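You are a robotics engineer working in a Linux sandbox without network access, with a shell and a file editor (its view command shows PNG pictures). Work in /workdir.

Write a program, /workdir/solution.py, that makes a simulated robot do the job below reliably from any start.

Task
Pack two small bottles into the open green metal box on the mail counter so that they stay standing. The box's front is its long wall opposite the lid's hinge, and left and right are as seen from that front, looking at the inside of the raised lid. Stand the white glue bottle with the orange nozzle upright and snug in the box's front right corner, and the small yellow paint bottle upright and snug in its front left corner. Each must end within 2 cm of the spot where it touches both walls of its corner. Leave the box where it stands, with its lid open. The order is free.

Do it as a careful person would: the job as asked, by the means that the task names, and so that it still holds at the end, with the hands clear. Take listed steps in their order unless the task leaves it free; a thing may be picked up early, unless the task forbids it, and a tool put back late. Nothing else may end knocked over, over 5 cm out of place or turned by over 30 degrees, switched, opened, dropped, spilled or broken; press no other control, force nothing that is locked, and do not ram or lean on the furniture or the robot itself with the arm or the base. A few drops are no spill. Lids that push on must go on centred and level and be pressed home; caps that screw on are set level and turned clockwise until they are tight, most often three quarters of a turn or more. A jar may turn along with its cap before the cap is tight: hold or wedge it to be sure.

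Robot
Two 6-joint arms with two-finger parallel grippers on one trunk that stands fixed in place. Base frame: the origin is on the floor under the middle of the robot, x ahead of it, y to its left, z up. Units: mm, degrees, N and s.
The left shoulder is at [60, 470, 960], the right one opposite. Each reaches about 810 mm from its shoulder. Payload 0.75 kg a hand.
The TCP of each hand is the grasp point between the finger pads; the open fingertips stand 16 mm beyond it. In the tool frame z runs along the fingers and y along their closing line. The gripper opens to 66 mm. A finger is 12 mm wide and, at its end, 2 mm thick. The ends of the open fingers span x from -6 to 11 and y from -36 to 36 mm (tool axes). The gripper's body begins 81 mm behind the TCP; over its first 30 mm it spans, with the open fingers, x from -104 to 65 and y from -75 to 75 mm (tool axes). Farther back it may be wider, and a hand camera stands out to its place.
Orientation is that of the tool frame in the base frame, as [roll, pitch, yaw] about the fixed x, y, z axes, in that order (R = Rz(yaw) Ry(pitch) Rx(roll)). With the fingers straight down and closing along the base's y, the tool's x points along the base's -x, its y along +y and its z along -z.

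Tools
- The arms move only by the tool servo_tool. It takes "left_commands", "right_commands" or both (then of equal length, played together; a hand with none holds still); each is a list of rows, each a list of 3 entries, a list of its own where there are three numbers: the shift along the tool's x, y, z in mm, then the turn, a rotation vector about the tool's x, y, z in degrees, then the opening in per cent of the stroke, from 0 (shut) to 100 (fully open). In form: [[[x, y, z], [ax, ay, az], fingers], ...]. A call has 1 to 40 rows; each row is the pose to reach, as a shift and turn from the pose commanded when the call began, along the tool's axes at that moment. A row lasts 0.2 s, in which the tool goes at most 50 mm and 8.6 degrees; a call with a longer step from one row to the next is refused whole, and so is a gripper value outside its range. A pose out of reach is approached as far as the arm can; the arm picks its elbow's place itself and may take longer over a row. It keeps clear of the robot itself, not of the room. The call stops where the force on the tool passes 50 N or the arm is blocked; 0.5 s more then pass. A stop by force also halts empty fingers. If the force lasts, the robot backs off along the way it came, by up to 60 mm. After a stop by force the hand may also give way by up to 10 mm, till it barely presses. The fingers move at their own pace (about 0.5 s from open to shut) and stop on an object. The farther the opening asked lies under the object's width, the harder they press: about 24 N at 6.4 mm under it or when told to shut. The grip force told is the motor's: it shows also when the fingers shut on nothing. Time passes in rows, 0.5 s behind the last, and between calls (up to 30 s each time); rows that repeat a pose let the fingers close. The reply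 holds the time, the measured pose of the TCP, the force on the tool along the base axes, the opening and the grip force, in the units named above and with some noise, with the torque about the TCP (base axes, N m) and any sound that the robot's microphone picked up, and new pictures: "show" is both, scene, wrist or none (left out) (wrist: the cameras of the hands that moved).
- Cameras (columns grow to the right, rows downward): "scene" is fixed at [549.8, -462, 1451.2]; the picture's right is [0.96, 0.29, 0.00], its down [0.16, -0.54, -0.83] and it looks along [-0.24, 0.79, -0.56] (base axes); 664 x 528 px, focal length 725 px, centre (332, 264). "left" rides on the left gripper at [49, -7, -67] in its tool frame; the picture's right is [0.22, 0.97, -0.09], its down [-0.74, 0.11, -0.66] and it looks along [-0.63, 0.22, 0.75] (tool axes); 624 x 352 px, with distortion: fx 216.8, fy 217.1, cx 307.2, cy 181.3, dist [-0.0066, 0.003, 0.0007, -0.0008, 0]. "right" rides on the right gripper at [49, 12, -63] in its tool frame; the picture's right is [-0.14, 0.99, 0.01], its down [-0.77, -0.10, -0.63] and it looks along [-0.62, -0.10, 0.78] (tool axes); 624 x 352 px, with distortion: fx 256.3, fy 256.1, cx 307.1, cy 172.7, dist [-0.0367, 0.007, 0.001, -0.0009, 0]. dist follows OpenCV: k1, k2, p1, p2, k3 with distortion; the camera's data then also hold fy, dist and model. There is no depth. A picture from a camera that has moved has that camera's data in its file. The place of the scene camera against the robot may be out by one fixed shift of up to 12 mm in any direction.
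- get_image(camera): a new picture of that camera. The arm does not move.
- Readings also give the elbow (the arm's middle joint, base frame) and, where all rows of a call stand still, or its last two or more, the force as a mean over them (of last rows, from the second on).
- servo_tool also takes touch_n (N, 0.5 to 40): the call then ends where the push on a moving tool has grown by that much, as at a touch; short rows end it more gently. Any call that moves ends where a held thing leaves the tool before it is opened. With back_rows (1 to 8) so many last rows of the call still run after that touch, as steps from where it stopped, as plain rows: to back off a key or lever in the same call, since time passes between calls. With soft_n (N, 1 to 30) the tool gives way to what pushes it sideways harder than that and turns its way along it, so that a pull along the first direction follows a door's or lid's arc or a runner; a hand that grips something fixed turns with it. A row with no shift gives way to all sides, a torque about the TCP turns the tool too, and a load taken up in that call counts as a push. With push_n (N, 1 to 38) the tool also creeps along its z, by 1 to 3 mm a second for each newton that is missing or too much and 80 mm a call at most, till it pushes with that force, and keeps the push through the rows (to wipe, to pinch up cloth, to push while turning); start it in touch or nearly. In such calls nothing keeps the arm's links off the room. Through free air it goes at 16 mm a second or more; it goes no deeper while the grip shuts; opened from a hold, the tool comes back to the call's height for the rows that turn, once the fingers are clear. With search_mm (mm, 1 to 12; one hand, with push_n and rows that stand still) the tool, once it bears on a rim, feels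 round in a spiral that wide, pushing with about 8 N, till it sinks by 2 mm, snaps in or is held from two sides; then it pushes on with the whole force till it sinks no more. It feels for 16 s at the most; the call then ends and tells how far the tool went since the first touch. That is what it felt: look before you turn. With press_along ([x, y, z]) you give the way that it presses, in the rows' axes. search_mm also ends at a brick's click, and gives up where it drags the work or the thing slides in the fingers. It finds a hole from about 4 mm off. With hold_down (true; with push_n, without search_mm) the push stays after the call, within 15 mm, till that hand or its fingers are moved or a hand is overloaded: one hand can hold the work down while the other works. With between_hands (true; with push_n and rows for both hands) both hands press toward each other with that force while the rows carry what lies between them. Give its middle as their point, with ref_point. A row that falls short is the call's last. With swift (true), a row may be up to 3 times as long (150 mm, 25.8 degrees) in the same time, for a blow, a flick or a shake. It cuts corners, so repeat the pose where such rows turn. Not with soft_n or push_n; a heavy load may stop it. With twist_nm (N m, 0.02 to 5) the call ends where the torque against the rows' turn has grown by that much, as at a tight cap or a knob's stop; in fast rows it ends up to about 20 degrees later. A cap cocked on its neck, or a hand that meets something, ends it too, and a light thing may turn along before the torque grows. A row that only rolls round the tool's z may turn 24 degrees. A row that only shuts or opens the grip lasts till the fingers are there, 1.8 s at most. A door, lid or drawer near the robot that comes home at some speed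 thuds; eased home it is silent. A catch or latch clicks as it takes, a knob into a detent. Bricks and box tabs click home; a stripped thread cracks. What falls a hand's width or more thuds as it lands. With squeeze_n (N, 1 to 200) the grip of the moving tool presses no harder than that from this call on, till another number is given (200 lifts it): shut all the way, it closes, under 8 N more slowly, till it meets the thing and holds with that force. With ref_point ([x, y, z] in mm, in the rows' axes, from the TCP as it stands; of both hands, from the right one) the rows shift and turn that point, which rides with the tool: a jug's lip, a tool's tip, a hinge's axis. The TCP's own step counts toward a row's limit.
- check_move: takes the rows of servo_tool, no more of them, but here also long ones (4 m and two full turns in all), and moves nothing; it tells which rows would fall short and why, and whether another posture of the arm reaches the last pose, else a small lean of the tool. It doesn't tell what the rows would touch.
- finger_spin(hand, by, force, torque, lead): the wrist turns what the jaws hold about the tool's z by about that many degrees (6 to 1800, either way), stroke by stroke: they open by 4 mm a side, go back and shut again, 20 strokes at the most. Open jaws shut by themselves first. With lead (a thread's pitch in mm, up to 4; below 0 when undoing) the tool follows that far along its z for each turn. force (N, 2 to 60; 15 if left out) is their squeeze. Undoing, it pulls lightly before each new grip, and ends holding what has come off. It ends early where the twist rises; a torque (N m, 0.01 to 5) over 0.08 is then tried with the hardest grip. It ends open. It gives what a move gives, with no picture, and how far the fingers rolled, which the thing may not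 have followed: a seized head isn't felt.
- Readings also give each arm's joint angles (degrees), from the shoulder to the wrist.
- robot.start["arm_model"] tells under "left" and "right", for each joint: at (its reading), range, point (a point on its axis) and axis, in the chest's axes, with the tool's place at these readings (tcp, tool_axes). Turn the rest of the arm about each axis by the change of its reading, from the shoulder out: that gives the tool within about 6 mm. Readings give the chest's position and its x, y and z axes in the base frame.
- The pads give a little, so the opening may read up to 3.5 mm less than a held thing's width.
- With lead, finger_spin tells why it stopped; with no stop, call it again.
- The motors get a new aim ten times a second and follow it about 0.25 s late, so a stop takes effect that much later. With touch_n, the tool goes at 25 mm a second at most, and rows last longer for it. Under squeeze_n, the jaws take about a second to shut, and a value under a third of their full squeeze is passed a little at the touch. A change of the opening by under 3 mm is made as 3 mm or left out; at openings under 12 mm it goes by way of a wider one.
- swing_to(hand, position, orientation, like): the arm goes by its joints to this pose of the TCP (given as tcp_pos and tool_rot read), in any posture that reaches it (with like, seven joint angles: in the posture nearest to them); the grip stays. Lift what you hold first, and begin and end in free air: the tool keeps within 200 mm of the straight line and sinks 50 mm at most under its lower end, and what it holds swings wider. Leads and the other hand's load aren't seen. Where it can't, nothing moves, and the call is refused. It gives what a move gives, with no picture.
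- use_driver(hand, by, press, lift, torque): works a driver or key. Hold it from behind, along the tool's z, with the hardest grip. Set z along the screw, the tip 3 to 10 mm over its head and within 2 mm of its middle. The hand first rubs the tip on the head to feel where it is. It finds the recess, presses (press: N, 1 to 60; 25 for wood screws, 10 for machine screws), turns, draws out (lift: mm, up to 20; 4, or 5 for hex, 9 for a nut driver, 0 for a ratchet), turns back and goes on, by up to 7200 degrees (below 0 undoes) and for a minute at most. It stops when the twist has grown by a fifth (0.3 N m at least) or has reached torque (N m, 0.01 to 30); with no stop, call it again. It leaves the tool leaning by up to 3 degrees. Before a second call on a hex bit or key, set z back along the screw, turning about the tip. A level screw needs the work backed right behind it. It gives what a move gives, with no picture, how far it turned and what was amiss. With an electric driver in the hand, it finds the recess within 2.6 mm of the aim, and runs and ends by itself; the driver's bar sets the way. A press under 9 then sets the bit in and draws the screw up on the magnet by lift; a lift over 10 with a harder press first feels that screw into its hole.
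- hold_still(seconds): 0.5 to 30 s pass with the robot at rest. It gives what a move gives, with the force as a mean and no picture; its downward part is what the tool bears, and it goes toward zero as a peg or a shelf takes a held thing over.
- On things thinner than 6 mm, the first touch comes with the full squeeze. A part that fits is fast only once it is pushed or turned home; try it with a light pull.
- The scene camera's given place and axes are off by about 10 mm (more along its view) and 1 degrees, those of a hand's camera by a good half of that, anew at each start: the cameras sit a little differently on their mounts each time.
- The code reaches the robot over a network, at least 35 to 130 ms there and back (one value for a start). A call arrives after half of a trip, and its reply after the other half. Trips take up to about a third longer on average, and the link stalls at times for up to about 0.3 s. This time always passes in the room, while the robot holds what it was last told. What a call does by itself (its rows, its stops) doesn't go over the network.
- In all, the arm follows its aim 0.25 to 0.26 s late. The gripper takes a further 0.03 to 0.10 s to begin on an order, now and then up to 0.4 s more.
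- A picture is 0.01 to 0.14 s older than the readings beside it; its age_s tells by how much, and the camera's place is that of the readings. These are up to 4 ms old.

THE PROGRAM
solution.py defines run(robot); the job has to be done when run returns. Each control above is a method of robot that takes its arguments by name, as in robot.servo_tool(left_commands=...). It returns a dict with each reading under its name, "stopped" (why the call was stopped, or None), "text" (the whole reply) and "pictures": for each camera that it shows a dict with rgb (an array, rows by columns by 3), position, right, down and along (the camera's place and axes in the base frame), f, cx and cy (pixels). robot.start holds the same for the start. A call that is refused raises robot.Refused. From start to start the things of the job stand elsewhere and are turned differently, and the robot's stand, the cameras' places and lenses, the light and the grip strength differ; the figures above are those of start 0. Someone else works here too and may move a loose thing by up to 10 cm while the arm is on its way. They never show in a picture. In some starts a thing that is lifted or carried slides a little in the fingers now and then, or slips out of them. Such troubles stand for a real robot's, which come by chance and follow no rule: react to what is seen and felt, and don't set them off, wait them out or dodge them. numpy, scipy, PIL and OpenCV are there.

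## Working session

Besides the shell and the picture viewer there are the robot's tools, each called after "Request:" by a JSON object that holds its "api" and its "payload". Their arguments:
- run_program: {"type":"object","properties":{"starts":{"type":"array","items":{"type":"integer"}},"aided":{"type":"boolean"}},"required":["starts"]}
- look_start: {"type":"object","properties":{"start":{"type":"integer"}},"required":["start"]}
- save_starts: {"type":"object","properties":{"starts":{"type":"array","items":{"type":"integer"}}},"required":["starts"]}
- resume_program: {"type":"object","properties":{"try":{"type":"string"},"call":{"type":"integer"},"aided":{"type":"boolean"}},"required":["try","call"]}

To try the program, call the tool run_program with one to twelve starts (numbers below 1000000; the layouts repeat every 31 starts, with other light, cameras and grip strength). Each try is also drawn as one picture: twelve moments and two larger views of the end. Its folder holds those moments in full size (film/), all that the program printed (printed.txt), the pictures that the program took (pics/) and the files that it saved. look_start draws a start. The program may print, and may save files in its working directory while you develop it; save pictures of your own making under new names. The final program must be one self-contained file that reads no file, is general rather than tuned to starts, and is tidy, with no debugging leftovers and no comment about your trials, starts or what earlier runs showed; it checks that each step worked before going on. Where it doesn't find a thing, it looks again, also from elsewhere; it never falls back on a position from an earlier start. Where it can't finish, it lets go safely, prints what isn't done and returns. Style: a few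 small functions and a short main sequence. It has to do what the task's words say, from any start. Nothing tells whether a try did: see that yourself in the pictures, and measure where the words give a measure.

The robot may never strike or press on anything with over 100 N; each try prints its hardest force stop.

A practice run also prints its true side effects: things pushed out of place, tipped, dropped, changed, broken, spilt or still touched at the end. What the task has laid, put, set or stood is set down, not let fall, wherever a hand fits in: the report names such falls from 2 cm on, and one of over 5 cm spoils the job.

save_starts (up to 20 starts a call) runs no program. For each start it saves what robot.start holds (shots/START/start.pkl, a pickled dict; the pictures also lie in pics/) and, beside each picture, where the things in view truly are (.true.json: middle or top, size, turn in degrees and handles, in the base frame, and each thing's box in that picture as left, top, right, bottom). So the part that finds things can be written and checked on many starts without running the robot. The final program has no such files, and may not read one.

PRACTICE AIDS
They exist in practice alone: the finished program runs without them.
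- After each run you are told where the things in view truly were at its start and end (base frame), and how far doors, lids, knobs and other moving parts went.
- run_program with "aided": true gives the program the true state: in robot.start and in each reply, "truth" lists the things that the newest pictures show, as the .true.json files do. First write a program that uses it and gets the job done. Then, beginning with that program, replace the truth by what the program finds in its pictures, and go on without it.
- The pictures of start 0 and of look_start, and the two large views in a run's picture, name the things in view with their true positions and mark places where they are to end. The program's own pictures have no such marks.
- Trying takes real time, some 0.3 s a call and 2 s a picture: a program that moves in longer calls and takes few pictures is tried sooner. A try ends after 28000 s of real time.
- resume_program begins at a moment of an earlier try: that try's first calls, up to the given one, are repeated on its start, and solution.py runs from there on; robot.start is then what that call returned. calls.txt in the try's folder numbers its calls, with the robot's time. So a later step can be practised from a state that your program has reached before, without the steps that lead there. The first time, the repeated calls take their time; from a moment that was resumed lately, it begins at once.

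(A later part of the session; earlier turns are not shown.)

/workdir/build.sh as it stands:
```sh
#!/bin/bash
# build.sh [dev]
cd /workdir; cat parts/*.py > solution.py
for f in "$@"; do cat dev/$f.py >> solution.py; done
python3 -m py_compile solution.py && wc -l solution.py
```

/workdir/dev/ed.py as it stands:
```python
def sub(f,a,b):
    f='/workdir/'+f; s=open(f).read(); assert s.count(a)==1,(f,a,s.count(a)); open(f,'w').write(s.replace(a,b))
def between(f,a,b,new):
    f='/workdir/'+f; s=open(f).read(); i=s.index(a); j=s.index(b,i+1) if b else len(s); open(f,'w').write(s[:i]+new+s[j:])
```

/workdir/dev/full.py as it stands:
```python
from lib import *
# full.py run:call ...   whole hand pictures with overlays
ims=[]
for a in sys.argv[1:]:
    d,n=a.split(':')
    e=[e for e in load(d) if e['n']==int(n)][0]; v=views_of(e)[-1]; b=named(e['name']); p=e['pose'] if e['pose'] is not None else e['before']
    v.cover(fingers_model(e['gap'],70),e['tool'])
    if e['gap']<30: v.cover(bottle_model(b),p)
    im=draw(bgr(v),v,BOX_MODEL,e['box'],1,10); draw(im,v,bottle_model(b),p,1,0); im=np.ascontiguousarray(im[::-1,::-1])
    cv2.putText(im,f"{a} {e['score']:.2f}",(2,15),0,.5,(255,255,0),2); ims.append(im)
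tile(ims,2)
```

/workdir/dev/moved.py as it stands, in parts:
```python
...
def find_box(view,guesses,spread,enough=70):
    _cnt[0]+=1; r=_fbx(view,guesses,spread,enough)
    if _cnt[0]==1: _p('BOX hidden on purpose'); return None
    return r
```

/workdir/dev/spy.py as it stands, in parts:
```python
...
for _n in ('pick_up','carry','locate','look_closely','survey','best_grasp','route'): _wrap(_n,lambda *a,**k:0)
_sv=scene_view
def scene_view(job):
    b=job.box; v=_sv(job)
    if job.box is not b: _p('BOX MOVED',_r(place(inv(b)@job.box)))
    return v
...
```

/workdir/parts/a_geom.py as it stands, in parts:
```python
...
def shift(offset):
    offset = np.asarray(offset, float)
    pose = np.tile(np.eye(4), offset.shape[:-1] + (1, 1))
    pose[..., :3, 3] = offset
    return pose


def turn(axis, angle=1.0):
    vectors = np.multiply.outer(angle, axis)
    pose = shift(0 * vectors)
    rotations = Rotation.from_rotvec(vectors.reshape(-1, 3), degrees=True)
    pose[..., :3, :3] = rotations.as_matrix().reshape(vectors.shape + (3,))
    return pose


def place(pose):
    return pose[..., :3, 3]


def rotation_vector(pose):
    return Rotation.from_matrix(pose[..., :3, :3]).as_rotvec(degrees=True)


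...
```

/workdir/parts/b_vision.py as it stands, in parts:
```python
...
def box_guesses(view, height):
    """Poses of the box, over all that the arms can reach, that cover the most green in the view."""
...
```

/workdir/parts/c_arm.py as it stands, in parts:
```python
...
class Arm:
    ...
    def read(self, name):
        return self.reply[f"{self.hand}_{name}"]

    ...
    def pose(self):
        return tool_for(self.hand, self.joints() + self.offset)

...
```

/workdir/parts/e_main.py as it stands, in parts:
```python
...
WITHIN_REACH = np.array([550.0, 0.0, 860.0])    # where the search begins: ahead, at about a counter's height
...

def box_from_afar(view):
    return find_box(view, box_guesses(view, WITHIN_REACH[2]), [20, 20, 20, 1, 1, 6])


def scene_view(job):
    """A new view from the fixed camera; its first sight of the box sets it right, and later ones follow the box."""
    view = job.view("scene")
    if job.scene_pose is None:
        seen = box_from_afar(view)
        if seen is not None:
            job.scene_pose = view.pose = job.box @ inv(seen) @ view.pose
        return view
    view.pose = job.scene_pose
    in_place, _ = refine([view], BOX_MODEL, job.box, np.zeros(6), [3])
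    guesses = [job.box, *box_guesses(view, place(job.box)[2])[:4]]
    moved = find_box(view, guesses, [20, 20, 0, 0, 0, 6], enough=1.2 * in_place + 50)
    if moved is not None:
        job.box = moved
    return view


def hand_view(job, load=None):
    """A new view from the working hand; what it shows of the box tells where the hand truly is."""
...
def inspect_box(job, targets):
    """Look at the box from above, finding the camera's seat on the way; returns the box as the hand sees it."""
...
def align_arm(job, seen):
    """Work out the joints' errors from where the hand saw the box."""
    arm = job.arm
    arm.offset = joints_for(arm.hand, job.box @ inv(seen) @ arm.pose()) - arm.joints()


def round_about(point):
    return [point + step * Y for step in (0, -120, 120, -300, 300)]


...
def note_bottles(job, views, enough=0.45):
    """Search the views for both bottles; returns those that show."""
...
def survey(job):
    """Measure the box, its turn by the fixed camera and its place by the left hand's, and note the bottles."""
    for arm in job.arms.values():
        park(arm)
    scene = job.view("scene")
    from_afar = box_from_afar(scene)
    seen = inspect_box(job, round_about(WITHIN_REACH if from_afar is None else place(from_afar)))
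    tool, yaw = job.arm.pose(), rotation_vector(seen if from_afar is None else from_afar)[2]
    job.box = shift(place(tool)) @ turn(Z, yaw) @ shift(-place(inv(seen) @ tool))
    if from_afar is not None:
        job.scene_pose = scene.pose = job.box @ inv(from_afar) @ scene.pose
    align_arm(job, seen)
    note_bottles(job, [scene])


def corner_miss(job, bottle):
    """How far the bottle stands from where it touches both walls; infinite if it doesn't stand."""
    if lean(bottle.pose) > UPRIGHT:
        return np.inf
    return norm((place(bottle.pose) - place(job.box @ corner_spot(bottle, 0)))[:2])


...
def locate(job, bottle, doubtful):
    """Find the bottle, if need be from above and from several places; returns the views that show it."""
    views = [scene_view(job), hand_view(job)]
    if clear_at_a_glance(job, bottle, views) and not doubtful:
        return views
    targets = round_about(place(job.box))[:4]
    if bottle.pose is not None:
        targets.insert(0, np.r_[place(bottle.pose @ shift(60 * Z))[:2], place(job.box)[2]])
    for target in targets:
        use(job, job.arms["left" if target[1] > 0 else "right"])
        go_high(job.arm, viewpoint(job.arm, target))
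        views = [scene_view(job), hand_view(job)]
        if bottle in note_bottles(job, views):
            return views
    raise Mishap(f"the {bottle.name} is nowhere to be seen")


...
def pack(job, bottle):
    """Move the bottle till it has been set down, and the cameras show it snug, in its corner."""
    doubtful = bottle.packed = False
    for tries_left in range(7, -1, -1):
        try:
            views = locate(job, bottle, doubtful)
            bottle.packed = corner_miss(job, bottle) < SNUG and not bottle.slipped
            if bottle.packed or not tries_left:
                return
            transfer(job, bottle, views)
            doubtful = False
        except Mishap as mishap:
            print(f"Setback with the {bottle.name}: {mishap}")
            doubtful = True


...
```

Request:
{"api": "run_program", "payload": {"starts": [130,132,131], "aided": true}}

```text
start 130: the program ran to its end; ended at 367 s after 228 calls; force stops 0; side effects: none; picture: runs/024_start130/film.png
truly, at the start (base frame, mm): glue bottle middle [582.0, 50.0, 937.0], turned -82.0 degrees; cash box inside top [565.0, 244.0, 870.0], turned -86.0 degrees; acrylic paint bottle middle [542.0, -64.0, 916.0], turned 35.0 degrees; cash box middle [565.0, 244.0, 902.0], turned -86.0 degrees; cash box lid middle [679.0, 251.0, 1021.0], turned to 105.0 degrees (shut 0.0, open 105.0); tape roll middle [551.0, 466.0, 879.0], turned 115.0 degrees; label maker A key middle [598.0, -293.0, 895.0], slid to -0.0 (shut 0.0, open 3.0); label maker Q key middle [618.0, -287.0, 895.0], slid to -0.0 (shut 0.0, open 3.0); label maker S key middle [599.0, -311.0, 895.0], slid to -0.0 (shut 0.0, open 3.0); sticker pack middle [689.0, -97.0, 869.0], turned -85.0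 degrees
truly, at the end (base frame, mm): glue bottle middle [517.0, 134.0, 940.0], turned -76.0 degrees; cash box inside top [564.0, 231.0, 870.0], turned -84.0 degrees; acrylic paint bottle middle [493.0, 314.0, 919.0], turned -39.0 degrees; outgoing parcel middle [542.0, 693.0, 912.0], turned -82.0 degrees; tape roll middle [551.0, 466.0, 879.0], turned 115.0 degrees; label maker N key middle [582.0, -388.0, 895.0], slid to -0.0 (shut 0.0, open 3.0); label maker B key middle [581.0, -370.0, 895.0], slid to -0.0 (shut 0.0, open 3.0); label maker V key middle [581.0, -353.0, 895.0], slid to -0.0 (shut 0.0, open 3.0); label maker switch middle [561.0, -305.0, 900.0], slid to 0.0 (shut 0.0, open 16.0); label maker C key middle [580.0, -335.0, 895.0], slid to -0.0 (shut 0.0, open 3.0)
truly, parts that move: cash box lid turns from 0 (shut) to 105 (open) degrees: 105 at the start, 105 to 105 on the way, 105 at the end; label maker A key slides from 0 (shut) to 3 (open) mm: -0 at the start, -0 to -0 on the way, -0 at the end; label maker Q key slides from 0 (shut) to 3 (open) mm: -0 at the start, -0 to -0 on the way, -0 at the end; label maker S key slides from 0 (shut) to 3 (open) mm: -0 at the start, -0 to -0 on the way, -0 at the end; label maker clear key slides from 0 (shut) to 3 (open) mm: -0 at the start, -0 to -0 on the way, -0 at the end; label maker L key slides from 0 (shut) to 3 (open) mm: -0 at the start, -0 to -0 on the way, -0 at the end; label maker switch slides from 0 (shut) to 16 (open) mm: 0 at the start, 0 to 0 on the way, 0 at the end; label maker Z key slides from 0 (shut) to 3 (open) mm: -0 at the start, -0 to -0 on the way, -0 at the end
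Setback with the paint bottle: the paint bottle has been moved
Setback with the paint bottle: the paint bottle has been moved
Setback with the paint bottle: the paint bottle has been moved
Setback with the paint bottle: the paint bottle has been moved
Setback with the paint bottle: the paint bottle has been moved
Setback with the paint bottle: the paint bottle has been moved
Setback with the paint bottle: the paint bottle has been moved
Setback with the glue bottle: the glue bottle has been moved
Setback with the glue bottle: the fingers do not sit well on the glue bottle

start 132: the program ran to its end; ended at 159 s after 104 calls; force stops 0; side effects: none; picture: runs/024_start132/film.png
truly, at the start (base frame, mm): glue bottle middle [600.0, 37.0, 929.0], turned -167.0 degrees; cash box inside top [552.0, 235.0, 862.0], turned -83.0 degrees; acrylic paint bottle middle [570.0, -59.0, 908.0], turned 91.0 degrees; cash box middle [552.0, 235.0, 894.0], turned -83.0 degrees; cash box lid middle [664.0, 249.0, 1013.0], turned to 105.0 degrees (shut 0.0, open 105.0); tape roll middle [531.0, 498.0, 871.0], turned -96.0 degrees
truly, at the end (base frame, mm): glue bottle middle [512.0, 139.0, 932.0], turned -165.0 degrees; cash box inside top [552.0, 235.0, 862.0], turned -83.0 degrees; acrylic paint bottle middle [486.0, 321.0, 911.0], turned -129.0 degrees; outgoing parcel middle [506.0, 683.0, 904.0], turned -79.0 degrees; tape roll middle [531.0, 498.0, 871.0], turned -96.0 degrees; label maker print key middle [618.0, -436.0, 886.0], slid to -0.0 (shut 0.0, open 3.0)
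truly, parts that move: cash box lid turns from 0 (shut) to 105 (open) degrees: 105 at the start, 105 to 105 on the way, 105 at the end; label maker switch slides from 0 (shut) to 16 (open) mm: 0 at the start, 0 to 0 on the way, 0 at the end; label maker Z key slides from 0 (shut) to 3 (open) mm: -0 at the start, -0 to -0 on the way, -0 at the end; label maker A key slides from 0 (shut) to 3 (open) mm: -0 at the start, -0 to -0 on the way, -0 at the end; label maker Q key slides from 0 (shut) to 3 (open) mm: -0 at the start, -0 to -0 on the way, -0 at the end; label maker X key slides from 0 (shut) to 3 (open) mm: -0 at the start, -0 to -0 on the way, -0 at the end; label maker S key slides from 0 (shut) to 3 (open) mm: -0 at the start, -0 to -0 on the way, -0 at the end; label maker W key slides from 0 (shut) to 3 (open) mm: -0 at the start, -0 to -0 on the way, -0 at the end
Setback with the glue bottle: the glue bottle has been moved

start 131: the program ran to its end; ended at 318 s after 211 calls; force stops 0; side effects: none; picture: runs/024_start131/film.png
truly, at the start (base frame, mm): glue bottle middle [641.0, -72.0, 933.0], turned -84.0 degrees; cash box inside top [608.0, 151.0, 866.0], turned -91.0 degrees; acrylic paint bottle middle [600.0, -152.0, 912.0], turned -109.0 degrees; cash box middle [608.0, 151.0, 898.0], turned -91.0 degrees; cash box lid middle [721.0, 148.0, 1017.0], turned to 105.0 degrees (shut 0.0, open 105.0); tape roll middle [594.0, 429.0, 875.0], turned -88.0 degrees
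truly, at the end (base frame, mm): glue bottle middle [559.0, 72.0, 936.0], turned -64.0 degrees; cash box inside top [608.0, 151.0, 866.0], turned -91.0 degrees; acrylic paint bottle middle [552.0, 248.0, 915.0], turned -71.0 degrees; label maker print key middle [595.0, -534.0, 890.0], slid to -0.0 (shut 0.0, open 3.0); label maker clear key middle [597.0, -515.0, 890.0], slid to -0.0 (shut 0.0, open 3.0); outgoing parcel middle [628.0, 601.0, 933.0], turned -87.0 degrees; label maker M key middle [602.0, -494.0, 890.0], slid to -0.0 (shut 0.0, open 3.0); label maker N key middle [604.0, -476.0, 890.0], slid to -0.0 (shut 0.0, open 3.0); label maker B key middle [606.0, -459.0, 890.0], slid to -0.0 (shut 0.0, open 3.0); label maker L key middle [619.0, -525.0, 890.0], slid to -0.0 (shut 0.0, open 3.0); tape roll middle [594.0, 429.0, 875.0], turned -88.0 degrees; label maker V key middle [607.0, -442.0, 890.0], slid to -0.0 (shut 0.0, open 3.0); label maker K key middle [621.0, -507.0, 890.0], slid to -0.0 (shut 0.0, open 3.0); label maker switch middle [594.0, -391.0, 895.0], slid to 0.0 (shut 0.0, open 16.0); label maker J key middle [623.0, -490.0, 890.0], slid to -0.0 (shut 0.0, open 3.0); label maker C key middle [609.0, -424.0, 890.0], slid to -0.0 (shut 0.0, open 3.0)
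truly, parts that move: cash box lid turns from 0 (shut) to 105 (open) degrees: 105 at the start, 105 to 105 on the way, 105 at the end; label maker print key slides from 0 (shut) to 3 (open) mm: -0 at the start, -0 to -0 on the way, -0 at the end; label maker clear key slides from 0 (shut) to 3 (open) mm: -0 at the start, -0 to -0 on the way, -0 at the end; label maker M key slides from 0 (shut) to 3 (open) mm: -0 at the start, -0 to -0 on the way, -0 at the end; label maker N key slides from 0 (shut) to 3 (open) mm: -0 at the start, -0 to -0 on the way, -0 at the end; label maker B key slides from 0 (shut) to 3 (open) mm: -0 at the start, -0 to -0 on the way, -0 at the end; label maker L key slides from 0 (shut) to 3 (open) mm: -0 at the start, -0 to -0 on the way, -0 at the end; label maker V key slides from 0 (shut) to 3 (open) mm: -0 at the start, -0 to -0 on the way, -0 at the end
Setback with the paint bottle: the paint bottle has been moved
Setback with the paint bottle: the paint bottle has left the fingers
Setback with the glue bottle: the glue bottle has been moved
```

```bash
cd /workdir; grep -v -E "miss |step" runs/024_start130/out.txt | head -70 | cut -c1-130
```

```text
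   7.2 c5 BOX hidden on purpose
  11.1 c8 align left [2.4 0.2 -0.3 -5.1 0.4 0.8] box [574 231 867] [0.5] n160 fingers59
  11.1 c8    see paint [-44 -308 1] L1 1.01 1 err[1 -2 1]tilt0
  11.1 c8    see glue  [-6 -193 1] L1 1.62 1 err[-8 2 2]tilt0
  11.1 c10    see paint [-45 -307 2] L1 2.32 2 err[-1 -1 2]tilt0
  11.1 c10    see glue  [2 -194 2] L0 3.02 2 err[-2 -0 3]tilt0
  11.1 c10 MISHAP fake move [28 -33 0]
  11.1 c10 PLAN paint bottle right pad[0 0 90] tilt40 to [-51 -265 0]
  22.9 c15 align right [1.9 -1.3 1.2 -2.8 1.0 3.9] box [574 231 867] [0.5] n238 fingers65
  32.6 c22    see paint [-48 -305 -0] L1 2.00 2 err[-4 0 0]tilt0
  32.6 c22    see glue  [0 -193 1] L1 2.38 2 err[-2 1 1]tilt0
  32.6 c22 MISHAP in pick_up the paint bottle has been moved
  32.6 c24    see paint [-47 -303 -0] L2 2.08 2 err[-3 1 0]tilt0
  32.6 c24    see glue  [1 -193 1] L1 2.31 2 err[-2 0 2]tilt0
  43.0 c28    see paint [-31 -330 1] L1 1.39 2 err[14 -23 1]tilt0
  43.0 c28    see glue  [1 -194 1] L0 1.54 2 err[-2 1 1]tilt0
  43.0 c28 PLAN paint bottle right pad[0 0 90] tilt40 to [-51 -265 0]
  53.1 c33    see paint [-47 -306 0] L1 2.37 2 err[-2 -1 1]tilt0
  53.1 c33    see glue  [2 -194 2] L0 2.28 2 err[-1 -0 3]tilt0
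  53.1 c33 MISHAP in pick_up the paint bottle has been moved
  53.1 c35    see paint [-45 -305 1] L2 2.36 2 err[-1 -1 1]tilt0
  53.1 c35    see glue  [2 -195 3] L0 2.31 2 err[-1 -0 4]tilt0
  62.2 c39    see paint [-24 -330 1] L2 1.45 2 err[21 -23 1]tilt0
  62.2 c39    see glue  [29 -222 -1] L2 1.62 2 err[25 -25 -0]tilt0
  62.2 c39 PLAN paint bottle right pad[0 0 56] tilt45 to [-51 -205 0]
  73.7 c44    see paint [-45 -307 1] L1 1.78 2 err[-1 -2 1]tilt0
  73.7 c44    see glue  [1 -194 1] L0 1.91 2 err[-2 1 1]tilt0
  73.7 c44 MISHAP in pick_up the paint bottle has been moved
  73.7 c46    see paint [-44 -308 1] L1 1.78 2 err[-1 -2 2]tilt0
  73.7 c46    see glue  [1 -194 1] L0 1.93 2 err[-2 1 1]tilt0
  84.6 c50    see paint [-12 -336 1] L2 1.51 2 err[33 -28 1]tilt0
  84.6 c50    see glue  [39 -232 0] L2 1.53 2 err[36 -33 1]tilt0
  84.6 c50 PLAN paint bottle right pad[0 0 56] tilt45 to [-51 -205 0]
  97.9 c57    see paint [-44 -308 1] L1 1.71 2 err[-0 -2 2]tilt0
  97.9 c57    see glue  [1 -194 1] L0 1.89 2 err[-2 1 2]tilt0
  97.9 c57 MISHAP in pick_up the paint bottle has been moved
  97.9 c59    see paint [-44 -308 1] L1 1.73 2 err[-1 -2 1]tilt0
  97.9 c59    see glue  [1 -194 1] L0 1.90 2 err[-2 1 2]tilt0
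 108.7 c63    see paint [-12 -336 1] L2 1.52 2 err[33 -28 1]tilt0
 108.7 c63    see glue  [40 -232 0] L2 1.52 2 err[37 -33 1]tilt0
 108.7 c63 PLAN paint bottle right pad[0 0 22] tilt40 to [-51 -235 0]
 121.6 c70    see paint [-45 -306 2] L0 1.57 2 err[-1 -1 3]tilt0
 121.6 c70    see glue  [3 -196 2] L1 1.82 2 err[-1 -0 2]tilt0
 121.6 c70 MISHAP in pick_up the paint bottle has been moved
 121.6 c72    see paint [-46 -307 3] L0 1.56 2 err[-1 -1 3]tilt0
 121.6 c72    see glue  [3 -195 3] L0 1.82 2 err[-1 -0 3]tilt0
 132.2 c76    see paint [-16 -330 1] L2 1.48 2 err[28 -22 1]tilt0
 132.2 c76    see glue  [35 -225 0] L2 1.64 2 err[31 -27 1]tilt0
 132.2 c76 PLAN paint bottle right pad[0 0 90] tilt45 to [-51 -235 0]
 143.6 c81    see paint [-46 -305 -1] L1 1.94 2 err[-2 -1 -0]tilt0
 143.6 c81    see glue  [2 -194 2] L0 2.21 2 err[-1 -0 3]tilt0
 143.6 c81 MISHAP in pick_up the paint bottle has been moved
 143.6 c83    see paint [-46 -304 -2] L2 2.06 2 err[-2 -0 -1]tilt0
 143.6 c83    see glue  [1 -194 2] L0 2.27 2 err[-2 0 3]tilt0
 153.9 c87    see paint [-21 -332 1] L2 1.47 2 err[23 -25 1]tilt0
 153.9 c87    see glue  [31 -228 0] L2 1.64 2 err[28 -30 1]tilt0
 153.9 c87 PLAN paint bottle right pad[0 0 56] tilt30 to [-51 -265 0]
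 165.9 c94    see paint [-47 -302 -1] L3 1.57 2 err[-4 2 -0]tilt0
 165.9 c94    see glue  [1 -194 1] L0 2.00 2 err[-2 1 1]tilt0
 165.9 c94 MISHAP in pick_up the paint bottle has been moved
 165.9 c96    see paint [-48 -300 -2] L3 1.66 2 err[-5 3 -1]tilt0
 165.9 c96    see glue  [-0 -193 0] L1 1.99 2 err[-3 1 1]tilt0
 175.6 c100    see paint [-33 -304 1] L1 1.43 2 err[10 2 1]tilt0
 175.6 c100    see glue  [16 -194 2] L1 1.92 2 err[11 0 2]tilt0
 175.6 c102    see paint [-47 -307 1] L0 1.47 2 err[-2 -1 2]tilt0
 175.6 c102    see glue  [3 -196 4] L1 2.39 2 err[-0 -1 4]tilt0
 175.6 c102 MISHAP fake move [6 -68 0]
 175.6 c102 PLAN glue bottle left pad[0 0 108] tilt50 to [-52 -88 2]
 196.6 c111    see paint [-47 -307 1] L0 1.02 2 err[-2 -1 2]tilt0
 196.6 c111    see glue  [15 -174 3] L2 1.19 2 err[10 19 4]tilt0
```

```bash
cd /workdir && grep -v -E "miss " runs/024_start130/out.txt | awk '{n=substr($2,2)+0} n>=103 && n<=185' | grep -v "see paint" | cut -c1-150; cd dev; python3 full.py 024_start130:10 024_start130:44 024_start130:50 024_start130:111
```

```text
 193.2 c106     step 30 [-0 1 -17] F [-17 16 -3]
 194.4 c107     step 30 [0 -1 -14] F [-3 2 -7]
 196.6 c111    see glue  [15 -174 3] L2 1.19 2 err[10 19 4]tilt0
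 196.6 c111 MISHAP in pick_up the glue bottle has been moved
 196.6 c113    see glue  [15 -174 3] L2 1.23 2 err[9 20 4]tilt0
 206.1 c117    see glue  [2 -194 2] L0 3.01 2 err[-1 -0 3]tilt0
 206.1 c117 PLAN glue bottle left pad[0 0 108] tilt45 to [-52 -88 2]
 217.2 c124    see glue  [1 -194 3] L0 1.33 2 err[-2 -0 3]tilt0
 217.2 c125    see glue  [16 -175 3] L2 1.42 1 err[10 19 3]tilt0
 222.9 c127    see glue  [17 -174 1] L2 1.24 1 err[10 20 2]tilt0
 226.9 c131    see glue  [16 -173 1] L2 1.25 1 err[9 21 1]tilt0
 231.8 c135   fingers 0 gap 22.9 at [13 -175 108] q [-39 -41 48 -4 39 13]
 233.2 c137    see glue  [15 -171 4] L2 1.21 1 err[10 21 1]tilt0
 233.2 c137   hold pad[1 -1 126] tilt44 gap 10.4 off [2.4 0.4 -0.4 -5.1 0.2 0.8]
 233.2 c137 MISHAP in pick_up the fingers do not sit well on the glue bottle
 235.9 c139   lower /[15,-171,4] 2.4/11N[17,-173,1] -0.2/12N[18,-174,1]
 238.4 c141   fingers 44 gap 44.4 at [12 -176 127] q [-39 -43 47 -4 40 12]
 241.1 c144    see glue  [0 -193 1] L0 1.73 2 err[-2 0 0]tilt0
 246.2 c148    see glue  [1 -194 3] L0 3.05 2 err[-1 -1 2]tilt0
 246.2 c148 PLAN glue bottle left pad[0 0 108] tilt45 to [-52 -88 2]
 254.1 c150     step 30 [-4 2 -9] F [-1 3 4]
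 256.2 c154    see glue  [0 -194 2] L0 1.38 2 err[-2 -1 2]tilt0
 256.2 c155    see glue  [15 -175 2] L2 1.36 1 err[10 17 2]tilt0
 262.1 c157    see glue  [16 -173 2] L2 1.21 1 err[9 20 1]tilt0
 264.3 c159    see glue  [15 -172 1] L2 1.25 1 err[9 21 1]tilt0
 267.5 c161   fingers 0 gap 23.3 at [12 -173 108] q [-38 -42 48 -5 39 14]
 268.9 c163    see glue  [15 -174 18] L1 1.15 1 err[9 21 1]tilt1
 268.9 c163   hold pad[-1 1 107] tilt44 gap 23.3 off [2.4 0.3 -0.4 -5.1 0.4 0.7]
 277.2 c169    see glue  [-39 -73 90] L1 1.18 1 err[1 16 -3]tilt2
 277.2 c169   hold pad[-1 1 107] tilt45 gap 23.3 off [2.6 0.7 -0.2 -5.4 0.2 0.4]
 280.6 c173    see glue  [-39 -74 76] L1 1.14 1 err[2 16 -3]tilt2
 280.6 c173   hold pad[-1 0 107] tilt45 gap 23.3 off [2.6 0.8 -0.3 -5.6 0.0 0.4]
 284.3 c175    see glue  [-37 -73 18] L1 1.27 1 err[3 18 -2]tilt2
 284.3 c175   hold pad[-1 0 107] tilt45 gap 23.3 off [2.6 0.8 -0.3 -5.3 0.1 0.6]
 291.3 c180   lower /[-51,-87,9] 3.8/8N[-51,-87,6] 4.4/9N[-51,-88,1] 0.3/13N[-48,-90,1]
 293.8 c182   fingers 47 gap 47.4 at [-54 -94 108] q [-38 -63 83 2 23 2]
 296.4 c184 BOX MOVED [-3 -12 0]
 296.4 c185    see glue  [-60 -89 1] L0 0.87 2 err[-3 2 -3]tilt0
```

View /workdir/dev/v.png

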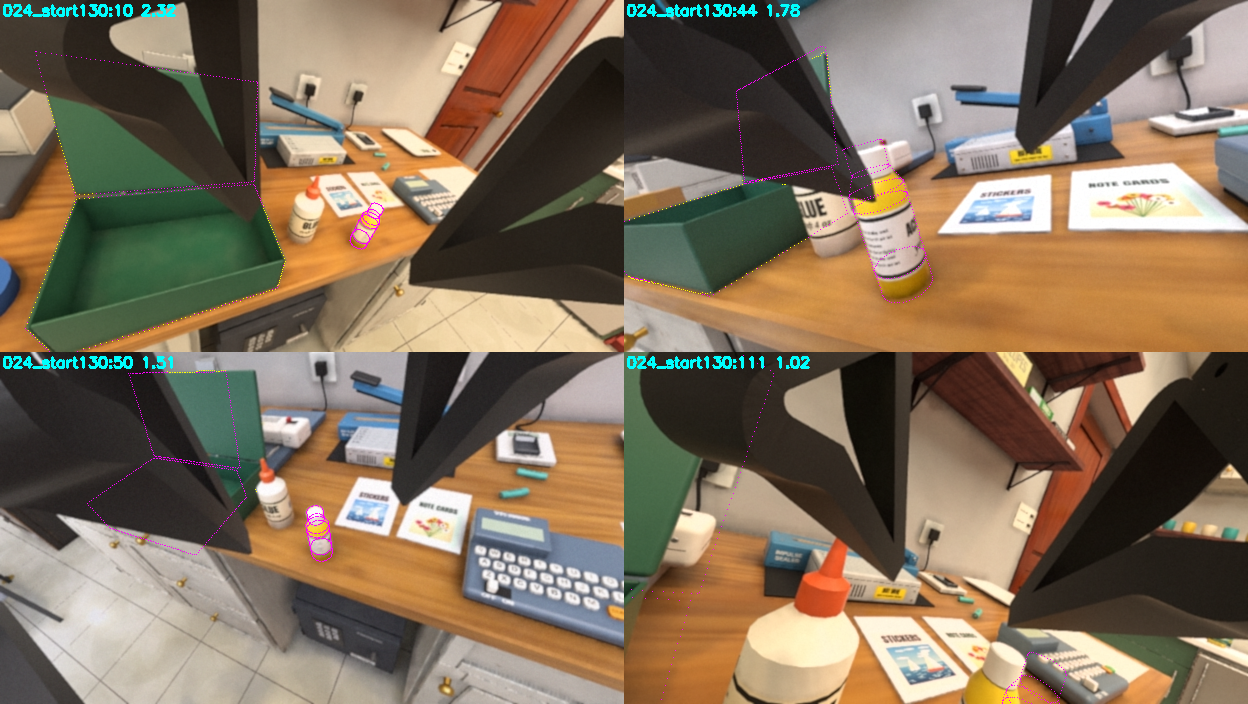

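```bash
cd /workdir && cat > dev/z.py <<'EOF'
from ed import *
A,B,C,D,M=['parts/'+x+'.py' for x in ('a_geom','b_vision','c_arm','d_plan','e_main')]
between(M,'def box_from_afar(view):','    view.pose = job.scene_pose\n','''def box_from_afar(job):
    """A new view from the fixed camera, and the box in it or None."""
    view = job.view("scene")
    return view, find_box(view, box_guesses(view, WITHIN_REACH[2]), [20, 20, 20, 1, 1, 6])


def scene_views(job):
    """A new view from the fixed camera, in which the box is followed; none if that camera never found it."""
    if job.scene_pose is None:
        return []
    view = job.view("scene")
''')
sub(M,'''        job.box = moved
    return view
''','''        job.box = moved
    return [view]
''')
between(M,'''    scene = job.view("scene")
    from_afar''','def corner_miss','''    scene, from_afar = box_from_afar(job)
    seen = inspect_box(job, round_about(WITHIN_REACH if from_afar is None else place(from_afar)))
    if from_afar is None:
        scene, from_afar = box_from_afar(job)
    tool, yaw = job.arm.pose(), rotation_vector(seen if from_afar is None else from_afar)[2]
    job.box = shift(place(tool)) @ turn(Z, yaw) @ shift(-place(inv(seen) @ tool))
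    align_arm(job, seen)
    if from_afar is not None:
        job.scene_pose = scene.pose = job.box @ inv(from_afar) @ scene.pose
        note_bottles(job, [scene])


''')
f='/workdir/'+M; s=open(f).read()
s=s.replace('[scene_view(job), hand_view(job)]','[*scene_views(job), hand_view(job)]').replace('        scene_view(job)\n','        scene_views(job)\n')
open(f,'w').write(s)
sub(M,'''            doubtful = True
''','''            doubtful = not doubtful     # look another way than before
''')
sub('dev/spy.py','''_sv=scene_view
def scene_view(job):''','''_sv=scene_views
def scene_views(job):''')
EOF
cd dev && python3 z.py; cd .. && ./build.sh spy moved; grep -n "scene_view" parts/*.py
```

```text
1177 solution.py
parts/e_main.py:30:def scene_views(job):
parts/e_main.py:144:    views = [*scene_views(job), hand_view(job)]
parts/e_main.py:153:        views = [*scene_views(job), hand_view(job)]
parts/e_main.py:162:    found = note_bottles(job, [*scene_views(job), hand_view(job)], enough=0.65)
parts/e_main.py:262:        scene_views(job)
```

Request:
{"api": "run_program", "payload": {"starts": [130], "aided": true}}

```text
start 130: the program ran to its end; ended at 202 s after 132 calls; force stops 0; side effects: none; picture: runs/025_start130/film.png
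truly, at the start (base frame, mm): glue bottle middle [582.0, 50.0, 937.0], turned -82.0 degrees; cash box inside top [565.0, 244.0, 870.0], turned -86.0 degrees; acrylic paint bottle middle [542.0, -64.0, 916.0], turned 35.0 degrees; cash box middle [565.0, 244.0, 902.0], turned -86.0 degrees; cash box lid middle [679.0, 251.0, 1021.0], turned to 105.0 degrees (shut 0.0, open 105.0); tape roll middle [551.0, 466.0, 879.0], turned 115.0 degrees; label maker A key middle [598.0, -293.0, 895.0], slid to -0.0 (shut 0.0, open 3.0); label maker Q key middle [618.0, -287.0, 895.0], slid to -0.0 (shut 0.0, open 3.0); label maker S key middle [599.0, -311.0, 895.0], slid to -0.0 (shut 0.0, open 3.0); sticker pack middle [689.0, -97.0, 869.0], turned -85.0 degrees
truly, at the end (base frame, mm): glue bottle middle [521.0, 149.0, 940.0], turned -80.0 degrees; cash box inside top [565.0, 244.0, 870.0], turned -86.0 degrees; acrylic paint bottle middle [495.0, 333.0, 919.0], turned -50.0 degrees; outgoing parcel middle [542.0, 693.0, 912.0], turned -82.0 degrees; tape roll middle [551.0, 466.0, 879.0], turned 115.0 degrees; label maker print key middle [581.0, -446.0, 895.0], slid to -0.0 (shut 0.0, open 3.0); label maker clear key middle [581.0, -427.0, 895.0], slid to -0.0 (shut 0.0, open 3.0); label maker M key middle [583.0, -405.0, 895.0], slid to -0.0 (shut 0.0, open 3.0); label maker N key middle [582.0, -388.0, 895.0], slid to -0.0 (shut 0.0, open 3.0); label maker L key middle [604.0, -433.0, 895.0], slid to -0.0 (shut 0.0, open 3.0); label maker B key middle [581.0, -370.0, 895.0], slid to -0.0 (shut 0.0, open 3.0); label maker K key middle [603.0, -416.0, 895.0], slid to -0.0 (shut 0.0, open 3.0); label maker J key middle [603.0, -398.0, 895.0], slid to -0.0 (shut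 0.0, open 3.0); label maker V key middle [581.0, -353.0, 895.0], slid to -0.0 (shut 0.0, open 3.0); label maker H key middle [602.0, -381.0, 895.0], slid to -0.0 (shut 0.0, open 3.0); label maker P key middle [624.0, -444.0, 895.0], slid to -0.0 (shut 0.0, open 3.0)
truly, parts that move: cash box lid turns from 0 (shut) to 105 (open) degrees: 105 at the start, 105 to 105 on the way, 105 at the end; label maker A key slides from 0 (shut) to 3 (open) mm: -0 at the start, -0 to -0 on the way, -0 at the end; label maker Q key slides from 0 (shut) to 3 (open) mm: -0 at the start, -0 to -0 on the way, -0 at the end; label maker S key slides from 0 (shut) to 3 (open) mm: -0 at the start, -0 to -0 on the way, -0 at the end; label maker clear key slides from 0 (shut) to 3 (open) mm: -0 at the start, -0 to -0 on the way, -0 at the end; label maker L key slides from 0 (shut) to 3 (open) mm: -0 at the start, -0 to -0 on the way, -0 at the end; label maker switch slides from 0 (shut) to 16 (open) mm: 0 at the start, 0 to 0 on the way, 0 at the end; label maker C key slides from 0 (shut) to 3 (open) mm: -0 at the start, -0 to -0 on the way, -0 at the end
Setback with the paint bottle: the paint bottle has been moved
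Setback with the glue bottle: the glue bottle has been moved
```

```bash
cd /workdir; ./build.sh && cp -r parts old/parts6 && awk 'length>120' solution.py; python3 -m pyflakes solution.py 2>&1 | head; python3 - <<'EOF'
import re,ast
s=open('/workdir/solution.py').read(); t=ast.parse(s)
names=[n.name for n in ast.walk(t) if isinstance(n,(ast.FunctionDef,ast.ClassDef))]+re.findall(r'\b[A-Z_]{3,}\b',s)
print('unused:',[n for n in set(names) if len(re.findall(r'\b'+n+r'\b',s))<2])
print('longest:',sorted((n.end_lineno-n.lineno+1,n.name) for n in ast.walk(t) if isinstance(n,ast.FunctionDef))[-4:])
EOF
grep -n -i -E "truth|open\(|pickle|debug|trial|earlier|start [0-9]" solution.py; sed -n '/^def survey/,/^def look_closely/p;/^SNUG/,$p' solution.py
```

```text
1072 solution.py
python3.13: No module named pyflakes
unused: []
longest: [(21, 'likeness'), (21, 'match_edges'), (22, 'pick_up'), (24, 'plan_transfer')]
def survey(job):
    """Measure the box, its turn by the fixed camera and its place by the left hand's, and note the bottles."""
    for arm in job.arms.values():
        park(arm)
    scene, from_afar = box_from_afar(job)
    seen = inspect_box(job, round_about(WITHIN_REACH if from_afar is None else place(from_afar)))
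    if from_afar is None:
        scene, from_afar = box_from_afar(job)
    tool, yaw = job.arm.pose(), rotation_vector(seen if from_afar is None else from_afar)[2]
    job.box = shift(place(tool)) @ turn(Z, yaw) @ shift(-place(inv(seen) @ tool))
    align_arm(job, seen)
    if from_afar is not None:
        job.scene_pose = scene.pose = job.box @ inv(from_afar) @ scene.pose
        note_bottles(job, [scene])


def corner_miss(job, bottle):
    """How far the bottle stands from where it touches both walls; infinite if it doesn't stand."""
    if lean(bottle.pose) > UPRIGHT:
        return np.inf
    return norm((place(bottle.pose) - place(job.box @ corner_spot(bottle, 0)))[:2])


def clear_at_a_glance(job, bottle, views):
    """Whether the views show the bottle well, standing either right in its corner or far from it."""
    if bottle not in note_bottles(job, views, enough=0.65):
        return False
    miss = corner_miss(job, bottle)
    return miss < 12 or 40 < miss < np.inf


def locate(job, bottle, doubtful):
    """Find the bottle, if need be from above and from several places; returns the views that show it."""
    views = [*scene_views(job), hand_view(job)]
    if clear_at_a_glance(job, bottle, views) and not doubtful:
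        return views
    targets = round_about(place(job.box))[:4]
    if bottle.pose is not None:
        targets.insert(0, np.r_[place(bottle.pose @ shift(60 * Z))[:2], place(job.box)[2]])
    for target in targets:
        use(job, job.arms["left" if target[1] > 0 else "right"])
        go_high(job.arm, viewpoint(job.arm, target))
        views = [*scene_views(job), hand_view(job)]
        if bottle in note_bottles(job, views):
            return views
    raise Mishap(f"the {bottle.name} is nowhere to be seen")


def check_unmoved(job):
    """Look again, since a thing may have been moved while the hand was on its way; returns the bottles that show."""
    expected = {bottle: place(bottle.pose) for bottle in job.bottles if bottle.pose is not None}
    found = note_bottles(job, [*scene_views(job), hand_view(job)], enough=0.65)
    for bottle, point in expected.items():
        if norm(place(bottle.pose) - point) > 25:
            raise Mishap(f"the {bottle.name} has been moved")
    return found


def look_closely(job, bottle):
SNUG = 16.5     # a bottle that is seen nearer than this to its spot is left there


def pack(job, bottle):
    """Move the bottle till it has been set down, and the cameras show it snug, in its corner."""
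    doubtful = bottle.packed = False
    for tries_left in range(7, -1, -1):
        try:
            views = locate(job, bottle, doubtful)
            bottle.packed = corner_miss(job, bottle) < SNUG and not bottle.slipped
            if bottle.packed or not tries_left:
                return
            transfer(job, bottle, views)
            doubtful = False
        except Mishap as mishap:
            print(f"Setback with the {bottle.name}: {mishap}")
            doubtful = not doubtful     # look another way than before


def run(robot):
    job = Job(robot)
    try:
        survey(job)
        for bottle in 2 * job.bottles:      # the second round makes sure that each still stands
            pack(job, bottle)
        park(job.arm)
    except Mishap as mishap:
        print(f"Stopped: {mishap}")
    for bottle in job.bottles:
        if not bottle.packed:
            print(f"Not done: the {bottle.name} is not seen standing in its corner.")
```

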